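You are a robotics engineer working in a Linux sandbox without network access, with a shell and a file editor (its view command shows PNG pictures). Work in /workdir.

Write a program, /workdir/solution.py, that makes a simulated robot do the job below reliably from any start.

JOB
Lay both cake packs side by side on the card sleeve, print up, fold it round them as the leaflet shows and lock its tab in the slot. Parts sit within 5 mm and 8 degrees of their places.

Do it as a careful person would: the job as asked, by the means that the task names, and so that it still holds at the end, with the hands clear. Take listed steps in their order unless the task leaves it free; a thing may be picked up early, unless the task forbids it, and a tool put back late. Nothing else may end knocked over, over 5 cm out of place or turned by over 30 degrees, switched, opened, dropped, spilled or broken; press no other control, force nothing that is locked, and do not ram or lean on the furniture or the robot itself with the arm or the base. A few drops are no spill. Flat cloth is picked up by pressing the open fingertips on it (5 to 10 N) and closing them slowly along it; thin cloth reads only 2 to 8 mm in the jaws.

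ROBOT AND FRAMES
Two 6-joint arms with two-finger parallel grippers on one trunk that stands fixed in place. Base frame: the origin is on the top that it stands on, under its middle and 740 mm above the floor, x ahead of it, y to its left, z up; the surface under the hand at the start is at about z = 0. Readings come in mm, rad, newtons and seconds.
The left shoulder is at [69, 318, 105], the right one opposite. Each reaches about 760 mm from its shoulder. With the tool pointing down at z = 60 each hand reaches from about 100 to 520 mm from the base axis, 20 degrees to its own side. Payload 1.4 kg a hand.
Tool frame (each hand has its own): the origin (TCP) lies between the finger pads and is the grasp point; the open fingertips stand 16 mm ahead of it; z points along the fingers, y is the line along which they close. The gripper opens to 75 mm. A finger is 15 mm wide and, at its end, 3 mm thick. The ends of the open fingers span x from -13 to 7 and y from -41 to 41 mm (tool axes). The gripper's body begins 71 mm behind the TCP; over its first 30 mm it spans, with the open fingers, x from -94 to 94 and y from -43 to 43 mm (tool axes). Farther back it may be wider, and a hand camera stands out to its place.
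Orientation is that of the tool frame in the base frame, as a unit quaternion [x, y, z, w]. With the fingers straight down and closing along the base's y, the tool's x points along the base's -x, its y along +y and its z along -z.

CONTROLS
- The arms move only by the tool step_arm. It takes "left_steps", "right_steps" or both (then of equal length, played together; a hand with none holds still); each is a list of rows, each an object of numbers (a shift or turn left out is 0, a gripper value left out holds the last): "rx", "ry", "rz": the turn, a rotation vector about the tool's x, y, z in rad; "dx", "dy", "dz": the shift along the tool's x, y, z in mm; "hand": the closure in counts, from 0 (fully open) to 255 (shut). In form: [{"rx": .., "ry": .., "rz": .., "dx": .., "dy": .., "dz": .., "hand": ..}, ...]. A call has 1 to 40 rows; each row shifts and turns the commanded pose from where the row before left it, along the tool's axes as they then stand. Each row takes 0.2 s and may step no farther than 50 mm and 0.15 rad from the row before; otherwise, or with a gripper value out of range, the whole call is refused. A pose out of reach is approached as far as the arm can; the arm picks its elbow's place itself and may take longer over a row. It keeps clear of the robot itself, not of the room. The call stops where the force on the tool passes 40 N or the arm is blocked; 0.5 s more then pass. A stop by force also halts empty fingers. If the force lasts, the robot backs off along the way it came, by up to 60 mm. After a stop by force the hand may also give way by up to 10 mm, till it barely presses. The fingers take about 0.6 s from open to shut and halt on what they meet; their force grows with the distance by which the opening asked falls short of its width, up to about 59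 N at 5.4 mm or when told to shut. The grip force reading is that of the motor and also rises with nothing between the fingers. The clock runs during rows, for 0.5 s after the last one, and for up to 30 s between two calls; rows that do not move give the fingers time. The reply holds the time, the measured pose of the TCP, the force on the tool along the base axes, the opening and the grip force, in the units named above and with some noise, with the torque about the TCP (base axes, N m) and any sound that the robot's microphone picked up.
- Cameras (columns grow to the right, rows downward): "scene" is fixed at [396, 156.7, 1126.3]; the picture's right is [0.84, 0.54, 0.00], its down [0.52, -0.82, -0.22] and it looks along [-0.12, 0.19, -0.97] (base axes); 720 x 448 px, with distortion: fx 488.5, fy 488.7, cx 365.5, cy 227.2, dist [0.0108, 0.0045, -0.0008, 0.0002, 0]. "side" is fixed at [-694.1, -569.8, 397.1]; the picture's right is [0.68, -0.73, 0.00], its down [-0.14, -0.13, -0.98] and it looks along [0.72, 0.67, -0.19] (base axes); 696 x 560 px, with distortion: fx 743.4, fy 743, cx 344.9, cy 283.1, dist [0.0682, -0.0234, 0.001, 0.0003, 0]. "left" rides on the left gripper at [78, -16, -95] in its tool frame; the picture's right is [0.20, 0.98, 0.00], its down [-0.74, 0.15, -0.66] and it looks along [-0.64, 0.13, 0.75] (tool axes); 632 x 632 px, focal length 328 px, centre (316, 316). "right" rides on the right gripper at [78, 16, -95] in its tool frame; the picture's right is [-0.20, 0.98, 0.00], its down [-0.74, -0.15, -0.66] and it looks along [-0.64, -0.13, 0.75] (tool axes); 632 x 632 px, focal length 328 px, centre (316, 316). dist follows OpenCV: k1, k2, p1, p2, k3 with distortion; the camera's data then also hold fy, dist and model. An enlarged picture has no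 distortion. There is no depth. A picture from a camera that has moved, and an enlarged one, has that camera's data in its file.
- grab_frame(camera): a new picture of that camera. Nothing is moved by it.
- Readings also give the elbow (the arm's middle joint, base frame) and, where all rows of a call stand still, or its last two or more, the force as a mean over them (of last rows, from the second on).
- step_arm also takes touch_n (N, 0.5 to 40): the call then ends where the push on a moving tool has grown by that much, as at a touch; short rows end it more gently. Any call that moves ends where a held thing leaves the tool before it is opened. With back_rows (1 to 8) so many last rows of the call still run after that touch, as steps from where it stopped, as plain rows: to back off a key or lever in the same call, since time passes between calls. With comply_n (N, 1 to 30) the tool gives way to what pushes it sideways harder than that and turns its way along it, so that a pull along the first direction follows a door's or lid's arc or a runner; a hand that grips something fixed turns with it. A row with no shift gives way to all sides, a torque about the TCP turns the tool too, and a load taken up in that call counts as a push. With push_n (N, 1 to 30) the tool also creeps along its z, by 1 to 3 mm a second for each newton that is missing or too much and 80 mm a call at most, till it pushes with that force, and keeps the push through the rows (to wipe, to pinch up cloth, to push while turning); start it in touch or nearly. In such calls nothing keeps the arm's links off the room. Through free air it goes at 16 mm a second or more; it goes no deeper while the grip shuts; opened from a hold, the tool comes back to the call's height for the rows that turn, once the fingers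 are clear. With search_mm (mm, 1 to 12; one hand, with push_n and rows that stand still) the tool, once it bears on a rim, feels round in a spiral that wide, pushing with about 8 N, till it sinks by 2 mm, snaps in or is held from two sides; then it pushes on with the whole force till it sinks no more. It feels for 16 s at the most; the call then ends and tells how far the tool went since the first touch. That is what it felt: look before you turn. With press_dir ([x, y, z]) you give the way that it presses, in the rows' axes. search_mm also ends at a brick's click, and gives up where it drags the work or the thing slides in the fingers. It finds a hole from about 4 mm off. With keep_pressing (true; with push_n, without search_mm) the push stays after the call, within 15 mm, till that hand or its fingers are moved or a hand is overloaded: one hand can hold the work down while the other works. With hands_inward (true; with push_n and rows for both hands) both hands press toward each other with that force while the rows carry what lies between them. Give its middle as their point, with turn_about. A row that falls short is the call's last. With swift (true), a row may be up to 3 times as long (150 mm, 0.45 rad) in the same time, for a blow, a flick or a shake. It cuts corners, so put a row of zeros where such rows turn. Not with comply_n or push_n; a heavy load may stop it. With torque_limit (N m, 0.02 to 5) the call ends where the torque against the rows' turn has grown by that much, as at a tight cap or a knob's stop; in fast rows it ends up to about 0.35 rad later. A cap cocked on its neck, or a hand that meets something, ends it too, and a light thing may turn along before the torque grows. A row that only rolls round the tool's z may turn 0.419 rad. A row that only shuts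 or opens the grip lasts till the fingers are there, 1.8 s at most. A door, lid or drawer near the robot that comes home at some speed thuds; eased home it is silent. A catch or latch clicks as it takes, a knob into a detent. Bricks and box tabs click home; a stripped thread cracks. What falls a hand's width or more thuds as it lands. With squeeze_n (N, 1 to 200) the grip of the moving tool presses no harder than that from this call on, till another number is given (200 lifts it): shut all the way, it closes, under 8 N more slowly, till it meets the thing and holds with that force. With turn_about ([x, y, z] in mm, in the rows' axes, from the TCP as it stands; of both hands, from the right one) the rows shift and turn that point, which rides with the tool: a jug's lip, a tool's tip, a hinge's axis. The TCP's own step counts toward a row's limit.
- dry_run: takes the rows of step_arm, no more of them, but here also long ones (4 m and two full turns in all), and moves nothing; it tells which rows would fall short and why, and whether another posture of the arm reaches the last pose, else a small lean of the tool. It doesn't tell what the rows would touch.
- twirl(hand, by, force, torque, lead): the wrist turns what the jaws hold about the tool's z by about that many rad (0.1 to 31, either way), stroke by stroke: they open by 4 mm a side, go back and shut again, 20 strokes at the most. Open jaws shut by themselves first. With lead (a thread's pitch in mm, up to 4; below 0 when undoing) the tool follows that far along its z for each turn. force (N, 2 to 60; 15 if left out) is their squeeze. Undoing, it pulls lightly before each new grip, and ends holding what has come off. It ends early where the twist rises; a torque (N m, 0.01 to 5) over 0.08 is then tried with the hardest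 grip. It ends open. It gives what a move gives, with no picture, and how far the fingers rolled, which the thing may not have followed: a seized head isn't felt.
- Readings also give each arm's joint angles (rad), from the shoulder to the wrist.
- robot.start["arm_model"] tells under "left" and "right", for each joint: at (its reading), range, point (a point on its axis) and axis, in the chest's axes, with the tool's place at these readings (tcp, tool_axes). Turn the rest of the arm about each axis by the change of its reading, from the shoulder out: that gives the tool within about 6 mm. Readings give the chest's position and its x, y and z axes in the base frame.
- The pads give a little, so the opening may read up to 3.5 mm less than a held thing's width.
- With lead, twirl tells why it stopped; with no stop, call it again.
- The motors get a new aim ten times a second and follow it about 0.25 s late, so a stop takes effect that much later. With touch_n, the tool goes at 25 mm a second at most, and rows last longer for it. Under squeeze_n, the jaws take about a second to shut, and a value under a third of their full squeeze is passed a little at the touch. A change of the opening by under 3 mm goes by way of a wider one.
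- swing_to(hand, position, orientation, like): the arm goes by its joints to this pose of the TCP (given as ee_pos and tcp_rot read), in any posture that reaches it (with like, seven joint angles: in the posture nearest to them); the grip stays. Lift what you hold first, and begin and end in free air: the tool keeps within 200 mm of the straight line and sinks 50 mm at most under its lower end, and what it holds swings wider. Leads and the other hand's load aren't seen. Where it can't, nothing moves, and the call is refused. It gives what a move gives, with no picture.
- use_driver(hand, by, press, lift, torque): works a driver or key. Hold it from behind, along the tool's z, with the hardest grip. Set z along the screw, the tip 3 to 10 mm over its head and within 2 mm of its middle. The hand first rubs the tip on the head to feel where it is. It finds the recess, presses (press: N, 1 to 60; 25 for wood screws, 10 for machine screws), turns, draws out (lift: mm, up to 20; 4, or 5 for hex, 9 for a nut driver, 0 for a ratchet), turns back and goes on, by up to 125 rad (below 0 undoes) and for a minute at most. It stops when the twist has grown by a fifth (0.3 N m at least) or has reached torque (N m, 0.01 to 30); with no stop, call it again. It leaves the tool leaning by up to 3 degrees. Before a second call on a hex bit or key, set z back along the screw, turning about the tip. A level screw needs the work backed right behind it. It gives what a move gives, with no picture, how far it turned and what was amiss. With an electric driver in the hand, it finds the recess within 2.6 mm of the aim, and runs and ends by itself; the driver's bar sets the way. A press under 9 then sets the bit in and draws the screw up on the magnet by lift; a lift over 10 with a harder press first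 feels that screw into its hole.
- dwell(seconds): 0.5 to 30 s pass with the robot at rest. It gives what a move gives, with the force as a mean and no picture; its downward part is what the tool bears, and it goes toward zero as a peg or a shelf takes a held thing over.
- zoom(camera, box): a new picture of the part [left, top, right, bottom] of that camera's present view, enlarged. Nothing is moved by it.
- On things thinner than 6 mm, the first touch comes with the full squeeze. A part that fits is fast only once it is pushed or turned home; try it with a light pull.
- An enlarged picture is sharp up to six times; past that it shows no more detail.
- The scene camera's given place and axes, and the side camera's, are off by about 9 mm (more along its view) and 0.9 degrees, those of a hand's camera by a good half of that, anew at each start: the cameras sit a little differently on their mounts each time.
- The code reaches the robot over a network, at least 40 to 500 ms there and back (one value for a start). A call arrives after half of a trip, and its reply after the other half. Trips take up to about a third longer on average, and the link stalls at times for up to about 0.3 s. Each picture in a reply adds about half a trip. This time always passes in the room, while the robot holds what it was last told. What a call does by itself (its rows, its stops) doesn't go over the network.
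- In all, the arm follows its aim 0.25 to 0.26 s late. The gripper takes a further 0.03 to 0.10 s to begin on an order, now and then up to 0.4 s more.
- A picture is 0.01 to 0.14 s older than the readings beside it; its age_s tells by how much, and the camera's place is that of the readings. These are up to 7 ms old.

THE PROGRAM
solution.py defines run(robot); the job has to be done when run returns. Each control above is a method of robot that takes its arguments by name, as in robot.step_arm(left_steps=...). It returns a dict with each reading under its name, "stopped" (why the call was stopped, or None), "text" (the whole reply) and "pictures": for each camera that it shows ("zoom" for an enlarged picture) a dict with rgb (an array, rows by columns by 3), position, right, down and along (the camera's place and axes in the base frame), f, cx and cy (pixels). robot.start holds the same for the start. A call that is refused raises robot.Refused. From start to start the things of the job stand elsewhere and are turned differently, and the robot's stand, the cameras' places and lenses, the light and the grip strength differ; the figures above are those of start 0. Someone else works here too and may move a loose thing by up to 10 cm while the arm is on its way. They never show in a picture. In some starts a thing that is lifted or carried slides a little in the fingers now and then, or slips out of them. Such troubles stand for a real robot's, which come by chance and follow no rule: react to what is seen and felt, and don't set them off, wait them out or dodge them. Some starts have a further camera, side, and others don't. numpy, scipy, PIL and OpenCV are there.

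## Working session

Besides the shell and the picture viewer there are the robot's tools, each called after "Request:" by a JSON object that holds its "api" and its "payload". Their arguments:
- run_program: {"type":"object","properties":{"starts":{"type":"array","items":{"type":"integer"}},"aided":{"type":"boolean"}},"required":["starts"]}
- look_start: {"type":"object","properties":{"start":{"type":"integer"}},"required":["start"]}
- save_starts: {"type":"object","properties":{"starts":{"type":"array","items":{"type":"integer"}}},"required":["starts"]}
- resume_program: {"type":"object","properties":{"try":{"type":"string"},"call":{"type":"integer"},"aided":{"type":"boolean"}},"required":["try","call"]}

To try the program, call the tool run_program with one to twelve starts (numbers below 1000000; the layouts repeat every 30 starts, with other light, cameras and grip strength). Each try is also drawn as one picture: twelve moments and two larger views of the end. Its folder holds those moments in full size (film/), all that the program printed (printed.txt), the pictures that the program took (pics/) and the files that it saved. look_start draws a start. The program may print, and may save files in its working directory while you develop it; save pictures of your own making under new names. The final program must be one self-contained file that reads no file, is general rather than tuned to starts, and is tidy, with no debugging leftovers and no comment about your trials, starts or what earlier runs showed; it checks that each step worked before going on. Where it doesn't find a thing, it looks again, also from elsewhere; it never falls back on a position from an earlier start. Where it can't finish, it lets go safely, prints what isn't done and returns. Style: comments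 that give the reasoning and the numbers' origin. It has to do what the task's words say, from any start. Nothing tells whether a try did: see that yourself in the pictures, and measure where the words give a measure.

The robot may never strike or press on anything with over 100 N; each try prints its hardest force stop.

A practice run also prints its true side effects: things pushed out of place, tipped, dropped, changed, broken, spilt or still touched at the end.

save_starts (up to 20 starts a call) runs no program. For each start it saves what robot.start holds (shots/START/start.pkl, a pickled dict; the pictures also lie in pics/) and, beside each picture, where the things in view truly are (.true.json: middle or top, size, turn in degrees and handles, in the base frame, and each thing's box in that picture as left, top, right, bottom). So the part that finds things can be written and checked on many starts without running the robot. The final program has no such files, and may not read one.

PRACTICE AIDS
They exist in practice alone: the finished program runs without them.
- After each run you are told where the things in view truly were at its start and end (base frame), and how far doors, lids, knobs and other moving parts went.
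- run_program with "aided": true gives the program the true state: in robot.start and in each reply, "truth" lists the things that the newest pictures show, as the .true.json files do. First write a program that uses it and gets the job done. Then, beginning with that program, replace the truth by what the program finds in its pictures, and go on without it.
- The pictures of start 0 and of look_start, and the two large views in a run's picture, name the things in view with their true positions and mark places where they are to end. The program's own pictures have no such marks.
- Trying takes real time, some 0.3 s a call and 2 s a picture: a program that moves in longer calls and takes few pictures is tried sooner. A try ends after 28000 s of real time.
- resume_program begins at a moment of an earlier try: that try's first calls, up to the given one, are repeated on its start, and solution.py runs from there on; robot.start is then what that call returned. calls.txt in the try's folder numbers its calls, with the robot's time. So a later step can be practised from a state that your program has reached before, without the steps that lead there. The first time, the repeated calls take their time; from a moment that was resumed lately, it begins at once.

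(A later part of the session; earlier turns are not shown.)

```bash
cd /workdir; for r in 007 008 009 013; do echo == $r; cut -c1-230 runs/${r}_start29/printed.txt | head -24; done; cat dev/e5.py | head -50; cat dev/cal4.py
```

```text
== 007
 t 5.5 p [464.7 447.3 292.6] err [ 0.63  0.23 -3.4 ] rerr [0.02 0.33 0.12] F [ 0.3  0.8 -0.4] w 74.9 q [-0.35 -0.31  0.    2.2  -0.31  1.57 -0.  ]
 t 11.2 p [448.7 488.4 340.1] err [-0.32 -0.02  0.1 ] rerr [-0.2   0.14  0.1 ] F [0.2 0.4 0.9] w 74.9 q [-0.35 -0.32  0.    2.19 -0.3   1.57 -1.57]
 t 19.6 p [478.4 405.8 341. ] err [-0.72  0.08  1.  ] rerr [-0.   -0.   -0.08] F [-0.5  0.1  0.7] w 74.9 q [-0.35 -0.32  0.    2.19 -0.3   1.57  1.57]
 t 25.4 p [463.6 446.3 296.1] err [-0.47 -0.77  0.1 ] rerr [-0.16 -0.03 -0.3 ] F [ 0.2  0.2 -0.4] w 0.0 q [-0.35 -0.32  0.    2.19 -0.3   1.56  0.  ]
 t 31.1 p [449.2 488.3 340.6] err [ 0.18 -0.12  0.6 ] rerr [-0.29  0.01  0.1 ] F [ 0.6 -0.5  0.7] w 0.0 q [-0.35 -0.31  0.    2.19 -0.3   1.58 -1.57]
 t 35.1 p [453.5 474.  345.3] err [-24.25  64.53 -13.01] rerr [-120.38  -43.8    -0.45] F [-0.9  0.8 -0.3] w 0.0 q [-0.31 -0.31  0.    2.25 -0.38  1.61 -2.05]
 t 39.9 p [329.4 380.7 150.4] err [-0.6  0.7  0.4] rerr [ 0.08  0.24 -0.05] F [-0.2  0.7 -0.6] w 74.9 q [-0.29  0.21  0.    1.49  1.44  1.57  0.01]
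 t 42.5 p [329.9 380.4 150.4] err [-0.1  0.4  0.4] rerr [0.1  0.13 0.06] F [0.4 0.  0.4] w 37.8 q [-0.29  0.21  0.    1.49  1.44  1.57  0.01]
 t 45.0 p [329.7 380.5 150.4] err [-0.3  0.5  0.4] rerr [0.1  0.13 0.06] F [-0.4  0.3  0.5] w 0.0 q [-0.29  0.21  0.    1.49  1.44  1.57  0.01]
== 008
above t 6.8 w 74.9 lag [ 0.4 -2.6  0.2] sleeve [228.0, 286.0, 1.0] -135.0 t0 tip [ 1.5  2.1 14.2] F [-0.7 -0.1  1.2] top=-0.0 tab=20.0 sid=-0.0 P[-289, -60, 20]74/0 P[-272, 137, 20]90/0 []
z22 t 9.1 w 74.9 lag [-0.6 -1.1 -0.7] sleeve [228.0, 286.0, 1.0] -135.0 t0 tip [1.2 0.4 5.3] F [0.2 0.1 0.4] top=-0.0 tab=20.0 sid=-0.0 P[-289, -60, 20]74/0 P[-272, 137, 20]90/0 []
z20 t 11.4 w 74.9 lag [-0.8 -0.9  0.8] sleeve [228.0, 286.0, 1.0] -135.0 t0 tip [1.3 0.2 4.8] F [ 0.4  0.3 -0.5] top=-0.0 tab=20.0 sid=-0.0 P[-289, -60, 20]74/0 P[-272, 137, 20]90/0 []
z19 t 13.7 w 74.9 lag [-0.2 -1.5  0.3] sleeve [228.0, 286.0, 1.0] -135.0 t0 tip [1.2 1.  3.4] F [0.3 0.3 0.6] top=-0.0 tab=20.0 sid=-0.0 P[-289, -60, 20]74/0 P[-272, 137, 20]90/0 []
z18 t 16.3 w 74.9 lag [-0.2 -1.5  1.3] sleeve [228.0, 286.0, 1.0] -135.0 t0 tip [1.2 1.  3.4] F [-0.2  0.5  0.2] top=-0.0 tab=20.0 sid=-0.0 P[-289, -60, 20]74/0 P[-272, 137, 20]90/0 []
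z17 t 18.6 w 74.9 lag [ 0.  -1.3  1.3] sleeve [228.0, 286.0, 1.0] -135.0 t0 tip [1.  1.  2.4] F [ 1.4 -0.3  1.6] top=-0.0 tab=20.0 sid=0.0 P[-289, -60, 20]74/0 P[-272, 137, 20]90/0 []
z16 t 21.0 w 74.9 lag [-0.1 -1.6  2.4] sleeve [228.0, 286.0, 1.0] -135.0 t0 tip [1.2 1.1 2.5] F [0.8 0.9 3.2] top=-0.0 tab=20.0 sid=0.0 P[-289, -60, 20]74/0 P[-272, 137, 20]90/0 []
z15 t 23.3 w 74.9 lag [-0.1 -1.5  3.3] sleeve [228.0, 286.0, 1.0] -135.0 t0 tip [1.2 1.1 2.4] F [0.7 0.1 4.7] top=-0.0 tab=20.0 sid=0.0 P[-289, -60, 20]74/0 P[-272, 137, 20]90/0 []
z14 t 25.7 w 74.9 lag [-0.  -1.2  4.1] sleeve [228.0, 286.0, 1.0] -135.0 t0 tip [0.9 1.  2.3] F [ 0.1 -0.1  5.2] top=-0.0 tab=20.0 sid=0.0 P[-289, -60, 20]74/0 P[-272, 137, 20]90/0 []
z13 t 28.1 w 74.9 lag [-0. -1.  5.] sleeve [228.0, 286.0, 1.0] -135.0 t0 tip [0.8 0.8 2.2] F [ 0.6 -0.   5.6] top=-0.0 tab=20.0 sid=0.0 P[-289, -60, 20]74/0 P[-272, 137, 20]90/0 []
z12 t 30.4 w 74.9 lag [-0.1 -1.   5.9] sleeve [228.0, 287.0, 1.0] -135.0 t0 tip [1.5 1.4 2. ] F [1.  0.6 6.3] top=-0.0 tab=20.0 sid=0.0 P[-288, -59, 20]74/0 P[-271, 138, 20]90/0 []
drag t 32.4 w 74.9 lag [-3.8 -3.2  5.5] sleeve [239.0, 299.0, 1.0] -134.0 t0 tip [0.8 0.9 2. ] F [ 0.4 -0.1  4.6] top=0.0 tab=20.0 sid=-0.0 P[-273, -54, 20]73/0 P[-252, 143, 20]89/0 []
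drag t 33.9 w 74.9 lag [-5.2 -2.6  5.2] sleeve [251.0, 314.0, 1.0] -134.0 t0 tip [-0.7  1.7  1.7] F [ 3.4 -0.9  5.6] top=0.0 tab=20.0 sid=0.0 P[-254, -52, 20]73/0 P[-233, 145, 20]89/0 []
drag t 35.4 w 74.9 lag [-5.7 -1.7  4.8] sleeve [265.0, 329.0, 1.0] -134.0 t0 tip [-1.7  1.5  1.1] F [0.4 0.7 5. ] top=-0.0 tab=20.0 sid=0.0 P[-234, -52, 20]73/0 P[-212, 145, 20]89/0 []
drag t 36.9 w 74.9 lag [-6.1 -1.9  5.1] sleeve [279.0, 342.0, 1.0] -133.0 t0 tip [-3.4  0.7  1.5] F [ 2.2 -0.9  3.4] top=-0.0 tab=20.0 sid=0.0 P[-215, -49, 20]72/0 P[-191, 147, 20]88/0 []
turn t 38.3 w 74.9 lag [-3.4 -2.6  4.7] sleeve [290.0, 351.0, 1.0] -129.0 t0 tip [-4.8  1.9  0.8] F [ 0.  -1.1  2.8] top=0.0 tab=20.0 sid=-0.0 P[-204, -37, 20]68/0 P[-166, 158, 20]84/0 []
turn t 39.8 w 74.9 lag [-2.8 -4.   4.3] sleeve [299.0, 359.0, 1.0] -125.0 t0 tip [-6.2  3.1  0.5] F [ 2.3 -1.3  3.5] top=-0.0 tab=20.0 sid=0.0 P[-195, -25, 20]64/0 P[-143, 166, 20]80/0 []
turn t 41.3 w 74.9 lag [-5.1 -3.4  3.7] sleeve [305.0, 366.0, 1.0] -122.0 t0 tip [-9.7  3.2  0. ] F [ 1.8 -0.5  4.3] top=0.1 tab=20.0 sid=0.1 P[-187, -16, 20]61/0 P[-125, 172, 20]77/0 []
up t 42.8 w 74.9 lag [ 0.2 -1.8 -2.4] sleeve [305.0, 367.0, 1.0] -122.0 t0 tip [-13.    7.3  41.7] F [ 0.  -0.2 -0.4] top=0.0 tab=20.0 sid=0.0 P[-186, -16, 20]61/0 P[-124, 172, 20]77/0 []
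== 009
 t 44.4 w 74.9 lag [0.  0.  0.1] sleeve [305.0, 367.0, 1.0] -122.0 t0 tip [-13.3   7.7  41.4] F [-0.5  0.5 -1.1] top=0.0 tab=20.0 sid=0.0 P[-186, -16, 20]61/0 P[-124, 172, 20]77/0 []
at pack t 53.4 w 74.9 lag [ 1.1  0.9 16.7] sleeve [305.0, 367.0, 1.0] -122.0 t0 tip [-187.2  -15.5   38.4] F [-0.9  0.1  7.1] top=0.0 tab=20.0 sid=0.0 P[-166, -73, 20]63/0 P[-124, 172, 20]77/0 []
grip t 59.5 w 0.0 lag [-2.9 -3.5 15.2] sleeve [305.0, 367.0, 1.0] -122.0 t0 tip [-181.2  -16.3   37.5] F [ 1.8 -0.2  5.6] top=0.0 tab=20.0 sid=0.0 P[-185, -59, 20]70/0 P[-124, 172, 20]77/0 []
lift t 61.0 w 0.0 lag [-1.   0.2  3. ] sleeve [305.0, 367.0, 1.0] -122.0 t0 tip [-185.5  -16.6   73. ] F [ 2.3 -0.8 -0.6] top=0.0 tab=20.0 sid=0.0 P[-185, -59, 20]70/0 P[-124, 172, 20]77/0 []
low t 67.7 w 0.0 lag [0.6 0.8 3.5] sleeve [305.0, 367.0, 1.0] -122.0 t0 tip [31.9  0.1 33.4] F [-0.6  0.1  0.8] top=0.0 tab=20.0 sid=0.0 P[-185, -59, 20]70/0 P[-124, 172, 20]77/0 []
down t 69.8 w 0.0 lag [-0.5  1.5  3.2] sleeve [305.0, 367.0, 1.0] -122.0 t0 tip [32.  -1.1 26.1] F [ 0.7 -1.   0.3] top=0.0 tab=20.0 sid=0.0 P[-185, -59, 20]70/0 P[-124, 172, 20]77/0 []
open t 71.6 w 54.0 lag [-0.9  1.9  1.7] sleeve [305.0, 367.0, 1.0] -122.0 t0 tip [31.9 -1.6 24.5] F [0.9 0.1 0.1] top=0.0 tab=20.0 sid=0.0 P[-185, -59, 20]70/0 P[-124, 172, 20]77/0 []
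up t 73.5 w 54.0 lag [-2.5  1.6 -0.2] sleeve [305.0, 367.0, 1.0] -122.0 t0 tip [33.  -3.  63.7] F [ 0.  -0.2 -1.8] top=0.0 tab=20.0 sid=0.0 P[-185, -59, 20]70/0 P[-124, 172, 20]77/0 []
at pack t 82.2 w 74.9 lag [-1.6  1.4  1. ] sleeve [305.0, 367.0, 1.0] -122.0 t0 tip [-124.5  170.2   23. ] F [-0.5  1.2  0.4] top=0.0 tab=20.0 sid=0.0 P[-185, -59, 20]70/0 P[-124, 172, 20]77/0 []
grip t 85.5 w 49.3 lag [-0.2  1.2  1.9] sleeve [305.0, 367.0, 1.0] -122.0 t0 tip [-125.2  171.5   23.8] F [ 0.3 -0.1 -0.4] top=0.0 tab=20.0 sid=0.0 P[-185, -59, 20]70/0 P[-124, 172, 20]77/0 []
lift t 86.9 w 49.3 lag [14.9  3.5 -0.6] sleeve [305.0, 367.0, 1.0] -122.0 t0 tip [-135.9  183.6   68. ] F [-0.  -0.4 -1.5] top=0.0 tab=20.0 sid=0.0 P[-185, -59, 20]70/0 P[-134, 184, 62]77/4 []
low t 91.1 w 49.3 lag [ 1.7 -0.1  2.8] sleeve [305.0, 367.0, 1.0] -122.0 t0 tip [-25.9   1.5  32.7] F [-0.3  0.1 -0.4] top=0.0 tab=20.0 sid=0.0 P[-185, -59, 20]70/0 P[-26, 2, 30]90/0 []
down t 93.1 w 49.3 lag [-0.5  1.2  4.1] sleeve [305.0, 367.0, 1.0] -122.0 t0 tip [-25.8  -0.9  27. ] F [-0.4  1.5 -0.6] top=0.0 tab=20.0 sid=0.0 P[-185, -59, 20]70/0 P[-24, 1, 24]90/0 []
open t 94.6 w 54.4 lag [-0.4  0.7  4. ] sleeve [305.0, 367.0, 1.0] -122.0 t0 tip [-25.4  -0.6  27. ] F [ 0.3 -0.1 -0.5] top=-0.1 tab=20.0 sid=0.0 P[-185, -59, 20]70/0 P[-24, 1, 22]90/0 []
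up t 96.4 w 54.4 lag [-1.5  1.7 -0.5] sleeve [305.0, 367.0, 1.0] -122.0 t0 tip [-25.7  -2.1  63.4] F [ 1.   0.7 -0.6] top=-0.1 tab=20.0 sid=0.0 P[-185, -59, 20]70/0 P[-24, 1, 22]90/0 []
push t 100.5 w 39.6 lag [-1.3 -0.3 24.8] sleeve [305.0, 367.0, 1.0] -122.0 t0 tip [-63.1  -0.9  39. ] F [ 1.3  0.1 13.9] top=-0.1 tab=20.0 sid=0.1 P[-185, -59, 20]70/0 P[-24, 1, 22]90/0 []
-58 t 102.1 w 17.3 lag [-4.5 -4.  24.2] sleeve [305.0, 367.0, 1.0] -122.0 t0 tip [-52.2  -1.5  38.7] F [ 0.6  2.2 15.4] top=-0.1 tab=20.0 sid=0.1 P[-185, -59, 20]70/0 P[-24, 1, 22]90/0 []
-55 t 103.2 w 0.4 lag [-2.7 -2.4 25.7] sleeve [305.0, 367.0, 1.0] -122.0 t0 tip [-51.8  -0.9  39.8] F [-0.5  1.2 16.7] top=-0.1 tab=20.0 sid=0.1 P[-185, -59, 20]70/0 P[-29, 1, 27]90/13 []
-53 t 104.3 w 0.4 lag [-0.4  4.1  4.8] sleeve [279.0, 330.0, 1.0] -122.0 t0 tip [-101.7   -0.2   18.5] F [-0.8 -0.8  0. ] top=-0.0 tab=20.0 sid=-0.0 P[-230, -56, 20]70/0 P[-69, 1, 26]90/94 []
-51 t 105.5 w 0.4 lag [0.4 5.7 4.5] sleeve [279.0, 329.0, 1.0] -122.0 t0 tip [-102.3   -0.8   18.2] F [-0.3  0.4  0.7] top=-0.0 tab=20.0 sid=-0.0 P[-231, -57, 20]70/0 P[-70, 1, 26]90/94 []
-49 t 106.6 w 0.4 lag [0.4 6.4 3. ] sleeve [278.0, 328.0, 1.0] -122.0 t0 tip [-102.3   -0.9   16.5] F [-1.   0.3 -0.1] top=-0.0 tab=20.0 sid=-0.0 P[-232, -57, 20]70/0 P[-70, 1, 26]90/94 []
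-48 t 107.7 w 0.4 lag [0.1 6.8 3.2] sleeve [278.0, 328.0, 1.0] -122.0 t0 tip [-101.4   -1.2   16.8] F [-0.9  0.6  1.1] top=-0.0 tab=20.0 sid=-0.0 P[-232, -57, 20]70/0 P[-69, 1, 26]90/93 []
done t 110.7 w 0.4 lag [-1.4  3.6 -0.3] sleeve [277.0, 328.0, 1.0] -122.0 t0 tip [-110.3    0.   103.5] F [ 1.4 -0.8 -1.2] top=-0.0 tab=20.0 sid=-0.0 P[-233, -56, 20]70/0 P[-70, 1, 26]90/94 []
== 013
 t 44.4 w 74.9 lag [0.  0.  0.1] sleeve [305.0, 367.0, 1.0] -122.0 t0 tip [-13.3   7.7  41.4] F [-0.5  0.5 -1.1] top=0.0 tab=20.0 sid=0.0 P[-186, -16, 20]61/0 P[-124, 172, 20]77/0 []
high t 50.8 w 74.9 lag [-2.1  0.1  3.3] sleeve [305.0, 367.0, 1.0] -122.0 t0 tip [-189.2  -15.8   88. ] F [-1.2  0.1  0.2] top=0.0 tab=20.0 sid=0.0 P[-186, -16, 20]61/0 P[-124, 172, 20]77/0 []
mid t 52.2 w 74.9 lag [-0.1  2.4  4.5] sleeve [305.0, 367.0, 1.0] -122.0 t0 tip [-189.5  -16.5   60.3] F [ 3.4 -1.7 -1.4] top=0.0 tab=20.0 sid=0.0 P[-167, -71, 20]63/0 P[-124, 172, 20]77/0 []
above t 53.5 w 74.9 lag [-0.7  3.   5.8] sleeve [305.0, 367.0, 1.0] -122.0 t0 tip [-188.   -17.9   51.7] F [ 3.4 -0.2 -0.3] top=0.0 tab=20.0 sid=0.0 P[-166, -73, 20]63/0 P[-124, 172, 20]77/0 []
mid t 55.2 w 74.9 lag [-1.1  1.4  2.3] sleeve [305.0, 367.0, 1.0] -122.0 t0 tip [-167.7  -74.    58.5] F [-1.2 -0.  -0.5] top=0.0 tab=20.0 sid=0.0 P[-166, -73, 20]63/0 P[-124, 172, 20]77/0 []
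above t 56.4 w 74.9 lag [-1.2  1.2  4.4] sleeve [305.0, 367.0, 1.0] -122.0 t0 tip [-166.1  -74.2   50.2] F [1.5 0.6 0. ] top=0.0 tab=20.0 sid=0.0 P[-166, -73, 20]63/0 P[-124, 172, 20]77/0 []
at pack t 57.9 w 74.9 lag [-0.5  1.6  6.3] sleeve [305.0, 367.0, 1.0] -122.0 t0 tip [-166.7  -73.9   29.2] F [-0.4 -0.   0.1] top=0.0 tab=20.0 sid=0.0 P[-166, -73, 20]63/0 P[-124, 172, 20]77/0 []
grip t 61.0 w 49.0 lag [-1.2  1.6  4.4] sleeve [305.0, 367.0, 1.0] -122.0 t0 tip [-166.4  -74.5   27.2] F [ 0.  -0.8 -0.2] top=0.0 tab=20.0 sid=0.0 P[-164, -74, 20]63/0 P[-124, 172, 20]77/0 []
lift t 63.6 w 49.0 lag [-2.7  1.   0.8] sleeve [305.0, 367.0, 1.0] -122.0 t0 tip [-169.6  -74.2   85.7] F [-2.4  1.1 -0.5] top=0.0 tab=20.0 sid=0.0 P[-169, -73, 77]64/17 P[-124, 172, 20]77/0 []
low t 70.3 w 49.0 lag [-1.9  1.7  2.1] sleeve [305.0, 367.0, 1.0] -122.0 t0 tip [32.2 -2.3 41.2] F [-0.1 -0.3  0.6] top=0.0 tab=20.0 sid=0.0 P[32, -6, 33]90/1 P[-124, 172, 20]77/0 []
down t 72.7 w 49.0 lag [0.4 0.9 5.3] sleeve [305.0, 367.0, 1.0] -122.0 t0 tip [31.6 -0.  30.5] F [-1.3  1.7  1.4] top=-0.0 tab=20.0 sid=0.1 P[31, -5, 23]90/1 P[-124, 172, 20]77/0 []
open t 74.3 w 54.0 lag [-0.3  1.5  4.9] sleeve [305.0, 367.0, 1.0] -122.0 t0 tip [31.5 -0.9 30. ] F [-0.5 -0.1  0.6] top=-0.1 tab=20.0 sid=0.0 P[31, -4, 22]90/0 P[-124, 172, 20]77/0 []
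up t 76.2 w 54.0 lag [-0.5  1.  -0.6] sleeve [305.0, 367.0, 1.0] -122.0 t0 tip [32.  -1.  38.6] F [-0.7 -0.6 -0.3] top=-0.1 tab=20.0 sid=0.0 P[31, -4, 22]90/0 P[-124, 172, 20]77/0 []
up t 77.9 w 54.0 lag [-0.8  1.9  0.1] sleeve [305.0, 367.0, 1.0] -122.0 t0 tip [31.3 -1.6 69.2] F [ 0.5 -0.2 -1. ] top=-0.1 tab=20.0 sid=0.0 P[31, -4, 22]90/0 P[-124, 172, 20]77/0 []
high t 82.5 w 74.9 lag [0.9 0.6 4.4] sleeve [305.0, 367.0, 1.0] -122.0 t0 tip [-128.5  176.4   89.1] F [ 2.5 -2.5 -2.5] top=-0.1 tab=20.0 sid=0.0 P[31, -4, 22]90/0 P[-124, 172, 20]77/0 []
mid t 83.7 w 74.9 lag [ 0.8 -1.5  3.1] sleeve [305.0, 367.0, 1.0] -122.0 t0 tip [-124.8  174.9   59. ] F [ 2.8 -2.6 -0.8] top=-0.1 tab=20.0 sid=0.0 P[31, -4, 22]90/0 P[-124, 172, 20]77/0 []
above t 85.0 w 74.9 lag [-0.1  0.8  3.5] sleeve [305.0, 367.0, 1.0] -122.0 t0 tip [-125.   171.8   49.3] F [ 1.8 -3.7 -1.2] top=-0.1 tab=20.0 sid=0.0 P[31, -4, 22]90/0 P[-124, 172, 20]77/0 []
at pack t 86.6 w 74.9 lag [-0.6  2.4 -0.1] sleeve [305.0, 367.0, 1.0] -122.0 t0 tip [-125.9  170.4   22.9] F [-3.2  3.3  1.3] top=-0.1 tab=20.0 sid=0.0 P[31, -4, 22]90/0 P[-124, 172, 20]77/0 []
grip t 90.3 w 49.0 lag [0.1 2.8 3.1] sleeve [305.0, 367.0, 1.0] -122.0 t0 tip [-126.7  170.9   26. ] F [-0.3  0.6 -0.7] top=-0.1 tab=20.0 sid=0.0 P[31, -4, 22]90/0 P[-124, 172, 20]77/0 []
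lift t 93.0 w 49.0 lag [-1.2  4.7 -0.9] sleeve [305.0, 367.0, 1.0] -122.0 t0 tip [-130.6  172.6   84. ] F [-2.6  3.7  0.1] top=-0.1 tab=20.0 sid=0.0 P[31, -4, 22]90/0 P[-133, 180, 82]76/18 []
low t 97.0 w 49.0 lag [-1.7  2.3  4.1] sleeve [305.0, 367.0, 1.0] -122.0 t0 tip [-31.2  -2.6  47.3] F [-0.1  0.3 -0.1] top=-0.1 tab=20.0 sid=0.0 P[31, -4, 22]90/0 P[-29, 1, 42]90/14 []
down t 99.5 w 49.0 lag [-0.3  2.9  3.4] sleeve [305.0, 367.0, 1.0] -122.0 t0 tip [-28.5  -1.8  32.6] F [ 0.5 -0.5  0.3] top=-0.1 tab=20.0 sid=0.0 P[31, -4, 22]90/0 P[-27, 1, 28]90/14 []
open t 101.2 w 54.0 lag [-0.6  2.5  3.3] sleeve [305.0, 367.0, 1.0] -122.0 t0 tip [-28.   -1.9  32.5] F [0.8 0.2 1.1] top=-0.1 tab=20.0 sid=0.0 P[31, -4, 22]90/0 P[-27, 1, 25]90/7 []
up t 103.1 w 54.0 lag [-1.3  1.8 -1.6] sleeve [305.0, 367.0, 1.0] -122.0 t0 tip [-26.8  -2.   41.9] F [-0.4 -1.   0. ] top=-0.1 tab=20.0 sid=0.1 P[31, -4, 22]90/0 P[-24, 0, 22]90/0 []
def best_R(p,yaw):
    c=[(-margin(*to_read(p,down(y)),1),y) for y in(yaw,yaw+np.pi)];return down(min(c)[1])
def run(robot):
    a=TArm(robot,'left');a.send([{}]);a.tell()
    S,Rs=a.S;ys=np.arctan2(Rs[1,0],Rs[0,0])
    packs=thing(a.r,'cake pack')
    for pk,x in zip(packs,(33,-25)):
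        c=np.array(pk['centre']);Rg=best_R(c,np.radians(pk['yaw']))
        c=c-Rg@[0,0,0];a.line(a.true()[0]*[1,1,0]+[0,0,80])
        a.joint(c+[0,0,55],Rg);a.line(c+[0,0,18],step=10);a.send([{}]);a.tell('at pack')
        a.send([{'hand':255},{},{}],squeeze_n=15);a.tell('grip')
        a.line(c+[0,0,66]);a.tell('lift')
        t=S+Rs@[x,0,40];Rp=best_R(t,ys+np.pi/2)
        a.line(t+[0,0,46],Rp);a.line(t+[0,0,6]);a.tell('low');robot.grab_frame(camera='left')
        a.line(t+[0,0,-1],step=3);a.tell('down')
        a.send([{'hand':72},{},{}]);a.tell('open')
        a.line(t+[0,0,40],step=10);a.tell('up')
        a.send([{'hand':0}])
    a.line(S+Rs@[-64,0,80],hand=255);a.line(S+Rs@[-64,0,30]);a.tell('push')
    for x in (-58,-55,-53,-51,-49,-48):
        a.line(S+Rs@[x,0,30]);a.tell(x)
    a.line(S+Rs@[-60,0,30]);a.line(S+Rs@[-60,0,120]);a.tell('done')
    robot.grab_frame(camera='left');robot.grab_frame(camera='scene')
exec(open('dev/lib0.py').read());exec(open('dev/vis0.py').read())
import sys
run=sys.argv[1]
D=pickle.load(open(f'dev/poses_{run}.pkl','rb'))
mR=Rot.from_rotvec(np.mean([logR(d['R'].T@camR(d['pic'])) for d in D],0)).as_matrix();mp=np.array([78,-16,-95.])
A=np.vstack([np.hstack([d['R'],np.eye(3)]) for d in D]);b=np.concatenate([d['pic']['position']-d['p'] for d in D]);s=np.linalg.lstsq(A,b,rcond=None)[0];print('mount',s,(A@s-b).std(),logR(mR).round(4).tolist())
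Q=np.array([ik(d['p'],camR(d['pic'])@mR.T,1) for d in D])
def axes(q):
    p,R,P=fk(q,1); y=Rz(-q[0])@[0,1,0]; ph=q[1]+q[2]+q[3]-np.pi/2
    return p,R,[np.array([60,300,0.])]+P+[P[3]],[np.array([0,0,-1.]),y,y,y,Rz(-q[0])@Ry(ph)@[0,0,1],-R[:,2]]
def grav(q):
    p,R,P,A=axes(q)
    ms=[(1.47,(P[1]+P[2])/2,1),(0.98,(P[2]+P[3])/2,2),(0.47,(P[3]+P[4])/2,3),(0.4,P[4],4),(0.65,P[4]+R[:,2]*60,5)]
    return np.array([sum(m*9.81e-3*(np.cross(c-P[j],[0,0,-1])@A[j]) for m,c,k in ms if k>=j) for j in range(6)])
G=np.array([grav(q) for q in Q]);S=np.sign(np.diff(Q,axis=0,prepend=Q[:1]))
L=[np.linalg.cholesky(np.linalg.inv(np.linalg.inv(d['H'])+np.diag([.3**2]*3+[.001**2]*3))).T for d in D]
def pred(x,i,mode):
    dq=x[:6].copy()
    if 'g' in mode: dq+=x[12:18]*(G[i]-G.mean(0))
    if 's' in mode: dq+=x[18:24]*(Q[i]-Q.mean(0))
    if 'k' in mode: dq+=x[30:36]*S[i]
    if 'h' in mode: dq+=x[36:42]*np.tanh(G[i]/0.1)*[0,0,0,1,1,0]
    p,R,_=fk(Q[i]+dq,1)
    if 'b' in mode: p=p+x[24:27]
    if 'B' in mode: p=rv(x[27:30])@(p-[60,300,0])+[60,300,0];R=rv(x[27:30])@R
    return p,R
def err(x,i,mode):
    d=D[i];p,R=pred(x,i,mode);cR=R@rv(x[9:12])@mR;cp=p+R@(mp+x[6:9])
    dr=cR@camR(d['pic']).T
    return np.r_[cp-d['p']-dr@(d['pic']['position']-d['p']),logR(dr)]-d['x']
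sig=np.r_[[.1]*6,[6]*3,[.015]*3,[.03]*6,[.05]*6,[30]*3,[.02]*3,[.02]*12]
for mode in sys.argv[2:]:
    s=least_squares(lambda x:np.r_[np.concatenate([L[i]@err(x,i,mode) for i in range(len(D))]),x/sig],np.zeros(42),loss='cauchy',f_scale=2,x_scale=sig);x=s.x
    print('MODE',mode,'cost %.0f'%s.cost,'dq',np.degrees(x[:6]),'mount',x[6:9],np.degrees(x[9:12]),'base',x[24:27],np.degrees(x[27:30]))
    for k,n,a in(('g','grav',np.degrees(x[12:18])),('s','scale',100*x[18:24]),('k','backl',np.degrees(x[30:36])),('h','sign',np.degrees(x[36:42]))):
        if k in mode: print('    ',n,a)
    print('    ',np.array([np.linalg.norm(L[i]@err(x,i,mode)) for i in range(len(D))]).round(0))
for i in range(len(D)):
    e=err(x,i,mode);print(i,e[:3].round(1),np.degrees(e[3:]).round(1),'true-read',(pred(x,i,mode)[0]-D[i]['p']).round(1),D[i]['p'])
```

```bash
cd /workdir; for r in 014 015 016 017 018 019 020 021; do echo == $r; sed -e 's/top=.*sid=[-0-9.]*//' -e 's/lag \[[^]]*\]//' runs/${r}_start29/printed.txt | cut -c1-170 | head -14; done
```

```text
== 014
 t 110.6 w 0.0  sleeve [305.0, 367.0, 1.0] -122.0 t0 tip [ 0.5 -2.4 96.4] F [ 0.2 -0.1  0.2]  P[31, -4, 22]90/0 P[-24, 0, 22]90/0 []
90 [np.float64(0.29), np.float64(0.35), np.float64(0.55)]
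-90 [np.float64(0.16), np.float64(-0.75), np.float64(-0.04)]
over t 116.4 w 0.0  sleeve [305.0, 367.0, 1.0] -122.0 t0 tip [283.7   0.6  59.7] F [-2.1 -0.2 -0.2]  P[31, -4, 22]90/0 P[-24, 0, 22]90/0 []
down t 118.5 w 0.0  sleeve [305.0, 367.0, 1.0] -122.0 t0 tip [285.6   2.    4.8] F [-1.  -0.4  1.1]  P[31, -4, 22]90/0 P[-24, 0, 22]90/0 []
(255, 3, 40) t 120.7 w 0.0  sleeve [305.0, 367.0, 1.0] -122.0 t0 tip [260.    2.4   3.6] F [ 3.2  1.1 -0.1]  P[31, -4, 22]90/0 P[-24, 0, 22]90/0 []
(240, 4, 40) t 122.0 w 0.0  sleeve [307.0, 369.0, 1.0] -122.0 t0 tip [248.5   0.8   4.7] F [ 1.9  2.1 -0.1]  P[31, -5, 22]90/0 P[-24, 0, 22]90/0 []
(225, 8, 40) t 123.3 w 0.0  sleeve [314.0, 381.0, 1.0] -122.0 t0 tip [247.7   0.1   7.8] F [0.7 1.1 0.6]  P[32, -5, 22]90/0 P[-23, 1, 22]90/0 []
(200, 25, 40) t 125.0 w 0.0  sleeve [326.0, 400.0, 1.0] -121.0 t0 tip [244.7  -1.5  23.9] F [ 1.8  0.1 -0.5]  P[32, -4, 22]89/0 P[-23, 1, 22]90/0 []
(180, 45, 40) t 126.6 w 0.0  sleeve [334.0, 411.0, 1.0] -121.0 t0 tip [239.1  -2.1  43.7] F [1.5 0.9 0.4]  P[31, -5, 22]90/0 P[-23, 0, 22]90/0 []
(160, 62, 40) t 128.3 w 0.0  sleeve [341.0, 423.0, 1.0] -121.0 t0 tip [233.3  -2.4  60.9] F [1.  0.3 0.2]  P[32, -4, 22]89/0 P[-23, 1, 22]90/0 []
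(135, 80, 35) t 130.2 w 0.0  sleeve [351.0, 439.0, 1.0] -122.0 t0 tip [224.7  -0.7  80.2] F [ 0.7  0.1 -0.2]  P[32, -4, 22]90/0 P[-23, 1, 22]90/0 []
(110, 92, 30) t 131.8 w 0.0  sleeve [362.0, 455.0, 1.0] -122.0 t0 tip [218.2  -0.8  91.4] F [1.7 1.5 0.2]  P[31, -4, 22]90/0 P[-24, 0, 22]90/0 []
(85, 100, 25) t 133.5 w 0.0  sleeve [374.0, 474.0, 1.0] -122.0 t0 tip [215.   -2.3  97.8] F [0.8 0.8 0. ]  P[31, -4, 22]90/0 P[-23, 1, 22]90/0 []
== 015
 t 110.6 w 23.8  sleeve [305.0, 367.0, 1.0] -122.0 t0 tip [ 0.5 -2.4 96.4] F [ 0.3 -0.1  0.2]  P[31, -4, 22]90/0 P[-24, 0, 22]90/0 []
LIMIT [1.29 0.33 1.83 1.54 2.1  0.91] [175.47 147.01  87.18]
LIMIT [1.37 0.38 1.81 1.56 2.14 1.01] [166.41 138.25  83.39]
LIMIT [1.45 0.42 1.8  1.58 2.17 1.1 ] [156.84 129.82  79.35]
over t 116.4 w 23.8  sleeve [305.0, 367.0, 1.0] -122.0 t0 tip [247.2   7.2  73.8] F [-0.9 -0.8 -0.1]  P[31, -4, 22]90/0 P[-24, 0, 22]90/0 []
LIMIT [1.45 0.43 1.82 1.55 2.17 1.1 ] [157.29 130.48  69.99]
down t 118.5 w 23.8  sleeve [305.0, 367.0, 1.0] -122.0 t0 tip [248.1   1.8  22.2] F [-1.8 -0.8  0.2]  P[31, -4, 22]90/0 P[-24, 0, 22]90/0 ['the left forearm leant on some
in t 120.2 w 23.8  sleeve [315.0, 382.0, 1.0] -122.0 t0 tip [233.3  -0.2  15.2] F [-1.4 -1.8  0.1]  P[32, -5, 22]90/0 P[-23, 1, 22]90/0 []
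pinch t 123.5 w 1.4  sleeve [321.0, 381.0, 2.0] -124.0 t1 tip [230.8  -0.4  20.7] F [-0.1 -1.   1.1]  P[31, -7, 23]91/1 P[-22, -3, 23]91/1 []
0.13 (5, 5, 30) t 125.7 w 1.4  sleeve [321.0, 377.0, 1.0] -124.0 t0 tip [228.7   1.   43. ] F [ 0.1 -0.1 -0.1]  P[32, -6, 22]91/0 P[-21, -2, 22]91/0 []
0.16 (15, 12, 30) t 127.9 w 1.4  sleeve [323.0, 379.0, 2.0] -122.0 t1 tip [210.4  -4.6  83.3] F [0.6 0.4 0.5]  P[32, -7, 23]90/1 P[-22, -3, 23]91/1 []
0.16 (25, 12, 30) t 129.9 w 1.4  sleeve [325.0, 380.0, 2.0] -121.0 t2 tip [194.8  -6.1 106.6] F [ 0.8  0.1 -0.3]  P[32, -8, 23]91/2 P[-21, -3, 23]91/2 []
0.15 (35, 12, 30) t 131.7 w 1.4  sleeve [327.0, 382.0, 3.0] -119.0 t3 tip [175.9 -11.1 126.8] F [ 0.7 -1.4 -1.8]  P[32, -8, 23]91/3 P[-22, -4, 24]91/3 []
0.11 (45, 12, 30) t 133.6 w 1.4  sleeve [328.0, 385.0, 3.0] -118.0 t3 tip [153.1 -11.7 143.7] F [ 1.1 -1.1 -0.7]  P[32, -8, 24]91/3 P[-22, -4, 24]91/3 []
== 016
== 017
 t 110.2 w 74.9  sleeve [305.0, 367.0, 1.0] -122.0 t0 tip [ 0.2 -2.6 96.3] F [-1.1  0.8 -0.5]  P[31, -4, 22]90/0 P[-24, 0, 22]90/0 []
above t 113.2 w 74.9  sleeve [305.0, 367.0, 1.0] -122.0 t0 tip [ 7.2  0.8 46.5] F [ 0.7 -0.2 -0.3]  P[31, -4, 22]90/0 P[-24, 0, 22]90/0 []
press t 114.7 w 74.9  sleeve [305.0, 367.0, 1.0] -122.0 t0 tip [ 7.1  1.1 41. ] F [0.4 0.  5.2]  P[31, -4, 22]90/0 P[-24, 0, 22]90/0 []
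10 t 116.0 w 72.0  sleeve [305.0, 367.0, 1.0] -122.0 t0 tip [ 7.   1.1 41.1] F [-0.9  0.3  6.4]  P[30, -5, 22]90/0 P[-23, 1, 22]90/0 []
20 t 117.2 w 69.1  sleeve [305.0, 367.0, 1.0] -122.0 t0 tip [ 6.9  1.  41.1] F [-1.5  1.1  6.2]  P[29, -4, 22]90/0 P[-21, 1, 22]90/0 []
30 t 118.5 w 66.2  sleeve [305.0, 368.0, 1.0] -122.0 t0 tip [ 7.8  1.1 41. ] F [0.5 1.1 6.1]  P[30, -4, 22]90/0 P[-21, 1, 22]90/0 []
1 t 120.5 w 65.9  sleeve [321.0, 373.0, 1.0] -129.0 t0 tip [ 5.6 -5.5 40.8] F [ 3.1 -2.   4.2]  P[29, -6, 22]89/0 P[-21, 1, 22]89/0 []
2 t 122.4 w 65.9  sleeve [341.0, 380.0, 1.0] -142.0 t0 tip [ 3.2 -8.3 41.3] F [0.6 0.6 5.2]  P[29, -5, 22]90/0 P[-21, 1, 22]90/0 []
up t 124.9 w 74.9  sleeve [341.0, 380.0, 1.0] -142.0 t0 tip [ 0.9 -5.4 68.9] F [-0.3 -0.3 -0.1]  P[29, -5, 22]90/0 P[-20, 2, 22]90/0 []
press t 133.7 w 74.9  sleeve [341.0, 380.0, 1.0] -142.0 t0 tip [ 0.2 -4.2 40.6] F [ 1.2 -2.4  4.9]  P[29, -5, 22]90/0 P[-21, 1, 22]90/0 []
3 t 135.6 w 74.9  sleeve [355.0, 387.0, 1.0] -152.0 t0 tip [-0.4 -4.8 40.1] F [ 1.5 -1.2  3.6]  P[28, -6, 22]90/0 P[-21, 1, 22]90/0 []
4 t 137.4 w 74.9  sleeve [363.0, 392.0, 1.0] -160.0 t0 tip [-10.1  -8.8  40.5] F [1.7 0.3 2.8]  P[29, -6, 22]88/0 P[-23, 2, 22]89/0 []
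5 t 139.3 w 74.9  sleeve [374.0, 401.0, 1.0] -171.0 t0 tip [-16.9 -12.8  40.4] F [1.6 0.7 3. ]  P[29, -9, 22]86/0 P[-23, 2, 22]89/0 []
6 t 141.2 w 74.9  sleeve [388.0, 415.0, 1.0] 174.0 t0 tip [-18.3 -15.   40.5] F [ 1.4 -0.3  3.2]  P[30, -8, 23]86/1 P[-22, 2, 22]88/0 []
== 018
 t 110.2 w 74.9  sleeve [305.0, 367.0, 1.0] -122.0 t0 tip [ 0.2 -2.6 96.3] F [-1.1  0.8 -0.5]  P[31, -4, 22]90/0 P[-24, 0, 22]90/0 []
press t 114.7 w 74.9  sleeve [305.0, 367.0, 1.0] -122.0 t0 tip [ 7.3  1.  41.2] F [ 0.4 -0.1  3.9]  P[31, -4, 22]90/0 P[-24, 0, 22]90/0 []
gap t 116.1 w 69.1  sleeve [305.0, 367.0, 1.0] -122.0 t0 tip [ 6.9  0.9 41.1] F [-0.7  0.4  6.7]  P[30, -5, 22]90/0 P[-22, 1, 22]91/0 []
up t 118.9 w 67.7  sleeve [305.0, 367.0, 1.0] -122.0 t0 tip [ 7.  -0.2 70.5] F [ 0.6 -0.9  0.5]  P[30, -5, 22]90/0 P[-22, 1, 22]91/0 []
press t 127.8 w 67.7  sleeve [305.0, 367.0, 1.0] -122.0 t0 tip [154.    1.6   1.8] F [-1.9  0.6  9.7]  P[30, -5, 22]90/0 P[-22, 1, 22]91/0 []
1 t 129.7 w 67.7  sleeve [313.0, 382.0, 1.0] -123.0 t0 tip [148.1   0.5   1.5] F [2.6 0.4 5.6]  P[29, -5, 22]90/0 P[-22, 0, 22]91/0 []
2 t 131.7 w 67.7  sleeve [333.0, 412.0, 1.0] -124.0 t0 tip [141.2   1.1   1. ] F [4.  0.4 6.1]  P[30, -4, 22]90/0 P[-21, 1, 22]90/0 []
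3 t 133.5 w 67.7  sleeve [355.0, 442.0, 1.0] -125.0 t0 tip [133.6   0.9   0.3] F [ 3.1 -0.   5.2]  P[30, -5, 22]90/0 P[-21, 1, 22]90/0 []
up t 134.8 w 67.7  sleeve [356.0, 443.0, 1.0] -125.0 t0 tip [112.7   4.9  29.6] F [ 0.7 -0.6 -1.1]  P[30, -5, 22]90/0 P[-21, 1, 22]90/0 []
press t 139.1 w 67.7  sleeve [356.0, 443.0, 1.0] -125.0 t0 tip [183.5   2.2   1.2] F [-1.4 -1.   7.9]  P[30, -5, 22]90/0 P[-21, 1, 22]90/0 []
1 t 141.4 w 67.0  sleeve [357.0, 446.0, 1.0] -135.0 t0 tip [184.7  -4.3   4.2] F [1.1 3.  9.8]  P[30, -5, 22]90/0 P[-21, 1, 22]90/0 []
2 t 142.6 w 67.0  sleeve [357.0, 446.0, 1.0] -138.0 t0 tip [185.   -4.1   4.2] F [ 0.7  4.7 12.3]  P[31, -5, 22]90/0 P[-21, 1, 22]90/0 []
3 t 143.8 w 67.0  sleeve [357.0, 446.0, 1.0] -138.0 t0 tip [185.   -4.1   4.2] F [ 0.2  3.8 13.6]  P[31, -5, 22]90/0 P[-21, 1, 22]90/0 []
4 t 144.8 w 67.0  sleeve [357.0, 446.0, 1.0] -138.0 t0 tip [185.   -4.1   4.1] F [ 0.5  4.7 12.7]  P[31, -5, 22]90/0 P[-21, 1, 22]90/0 []
== 019
12 0 left hand would fall short: row 18, 19, 20, 21, 22, 23, 24, 25, 26, 27, 28, 29 (row 18: the arm would meet the robot's body; short by 7.0 mm and 0.0 rad; no clear po
12 30 left hand would fall short: row 24, 25, 26, 27, 28, 29 (row 24: the arm would meet the robot's body; short by 7.0 mm and 0.0 rad; no clear posture reaches the last 
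12 60 left hand would fall short: row 23, 24, 25, 26, 27, 28, 29 (row 23: the arm would meet the robot's body; short by 10.0 mm and 0.0 rad; no clear posture reaches the 
12 90 left hand would fall short: row 22, 23, 24, 25, 26, 27, 28, 29 (row 22: the arm would meet the robot's body; short by 10.0 mm and 0.0 rad; no clear posture reaches 
12 115 left hand would fall short: row 20, 21, 22, 23, 24, 25, 26, 27, 28, 29 (row 20: the arm would meet the robot's body; short by 4.0 mm and 0.0 rad; no clear posture 
12 -30 left hand would fall short: row 19, 20, 21, 22, 23, 24, 25, 26, 27, 28, 29 (row 19: the arm would meet the robot's body; short by 11.0 mm and 0.0 rad; no clear pos
12 -60 left hand would fall short: row 23, 24, 25, 26, 27, 28, 29 (row 23: the arm would meet the robot's body; short by 4.0 mm and 0.0 rad; no clear posture reaches the 
12 -90 left hand would fall short: row 22, 23, 24, 25, 26, 27, 28, 29 (row 22: the arm would meet the robot's body; short by 6.0 mm and 0.0 rad; no clear posture reaches 
60 0 left hand would fall short: row 20, 21, 22, 23, 24, 25, 26, 27, 28, 29 (row 20: the arm would meet the robot's body; short by 4.0 mm and 0.0 rad; no clear posture re
60 30 left hand would fall short: row 26, 27, 28, 29 (row 26: the arm would meet the robot's body; short by 11.0 mm and 0.0 rad; no clear posture reaches the last pose fr
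60 60 left hand would fall short: row 23, 24, 25, 26, 27, 28, 29 (row 23: the arm would meet the robot's body; short by 12.0 mm and 0.0 rad; no clear posture reaches the 
60 90 left hand would fall short: row 22, 23, 24, 25, 26, 27, 28, 29 (row 22: the arm would meet the robot's body; short by 10.0 mm and 0.0 rad; no clear posture reaches 
60 115 left hand would fall short: row 20, 21, 22, 23, 24, 25, 26, 27, 28, 29 (row 20: the arm would meet the robot's body; short by 6.0 mm and 0.0 rad; no clear posture 
60 -30 left hand would fall short: row 20, 21, 22, 23, 24, 25, 26, 27, 28, 29 (row 20: the arm would meet the robot's body; short by 4.0 mm and 0.0 rad; no clear posture 
== 020
 t 135.9 w 67.7  sleeve [356.0, 443.0, 1.0] -125.0 t0 tip [112.2   5.   29.5] F [ 1.  -0.3 -0.3]  P[30, -5, 22]90/0 P[-21, 1, 22]90/0 []
press t 140.5 w 67.7  sleeve [356.0, 443.0, 1.0] -125.0 t0 tip [132.9  -1.4   0.9] F [-1.1  1.8  3.8]  P[30, -5, 22]90/0 P[-21, 1, 22]90/0 []
1 t 142.7 w 67.7  sleeve [354.0, 448.0, 1.0] -133.0 t0 tip [130.3 -13.9   0.5] F [-1.4  1.7  3.1]  P[30, -5, 22]90/0 P[-21, 0, 22]91/0 []
2 t 144.7 w 67.7  sleeve [353.0, 448.0, 1.0] -133.0 t0 tip [119.9 -54.7   0.2] F [ 1.1 -0.2  2.3]  P[30, -5, 22]90/0 P[-21, 1, 22]90/0 []
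3 t 146.8 w 67.3  sleeve [352.0, 450.0, 1.0] -136.0 t0 tip [109.4 -77.5   1.1] F [3.5 4.2 3.7]  P[30, -5, 22]90/0 P[-21, 1, 22]90/0 []
up t 148.3 w 67.7  sleeve [352.0, 450.0, 1.0] -136.0 t0 tip [ 97.9 -86.8  49.3] F [ 0.3  0.4 -0.6]  P[30, -5, 22]90/0 P[-21, 1, 22]90/0 []
press t 156.0 w 67.7  sleeve [352.0, 450.0, 1.0] -136.0 t0 tip [132.6  -1.8   1.2] F [-0.9 -0.2  5.4]  P[30, -5, 22]90/0 P[-21, 1, 22]90/0 []
1 t 158.2 w 67.7  sleeve [348.0, 458.0, 1.0] -150.0 t0 tip [131.  -29.2  -0.2] F [3.  1.7 1.5]  P[30, -4, 22]90/0 P[-21, 1, 22]90/0 []
2 t 160.2 w 67.7  sleeve [356.0, 477.0, 1.0] -169.0 t0 tip [119.9 -48.2   0.5] F [1.6 1.3 2.1]  P[31, -5, 22]90/0 P[-20, 1, 22]90/0 []
3 t 162.3 w 67.7  sleeve [368.0, 489.0, 1.0] 175.0 t0 tip [ 98.1 -66.2   0.9] F [ 1.   1.2 -0.2]  P[30, -4, 22]90/0 P[-21, 1, 22]90/0 []
up t 163.7 w 67.7  sleeve [368.0, 489.0, 1.0] 175.0 t0 tip [ 95.7 -68.2  51.1] F [ 0.7  0.1 -2.1]  P[30, -4, 22]90/0 P[-21, 1, 22]90/0 []
== 021
 t 166.2 w 0.0  sleeve [368.0, 489.0, 1.0] 175.0 t0 tip [ 94.4 -69.7  54. ] F [0.2 0.1 0.5]  P[30, -4, 22]90/0 P[-21, 1, 22]90/0 []
down t 171.6 w 0.0  sleeve [368.0, 489.0, 1.0] 175.0 t0 tip [233.6  57.    5.9] F [-0.7 -0.7  0.3]  P[30, -4, 22]90/0 P[-21, 1, 22]90/0 []
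1 t 173.6 w 0.0  sleeve [371.0, 498.0, 1.0] 160.0 t0 tip [233.7  44.3   6. ] F [-0.2  1.6  0.1]  P[31, -5, 22]91/0 P[-20, 0, 22]91/0 []
2 t 175.7 w 0.0  sleeve [375.0, 507.0, 1.0] 146.0 t0 tip [233.6  40.8   6.2] F [-0.4 -0.6 -0.4]  P[30, -5, 22]90/0 P[-21, 0, 22]90/0 []
3 t 177.8 w 0.0  sleeve [382.0, 515.0, 1.0] 131.0 t0 tip [232.   43.3   6.8] F [-0.4  2.2 -0.8]  P[31, -4, 22]90/0 P[-21, 1, 22]90/0 []
up t 180.6 w 0.0  sleeve [382.0, 515.0, 1.0] 131.0 t0 tip [229.9  56.2  70. ] F [-0.5  0.6 -0.6]  P[31, -4, 22]90/0 P[-21, 1, 22]90/0 []
```

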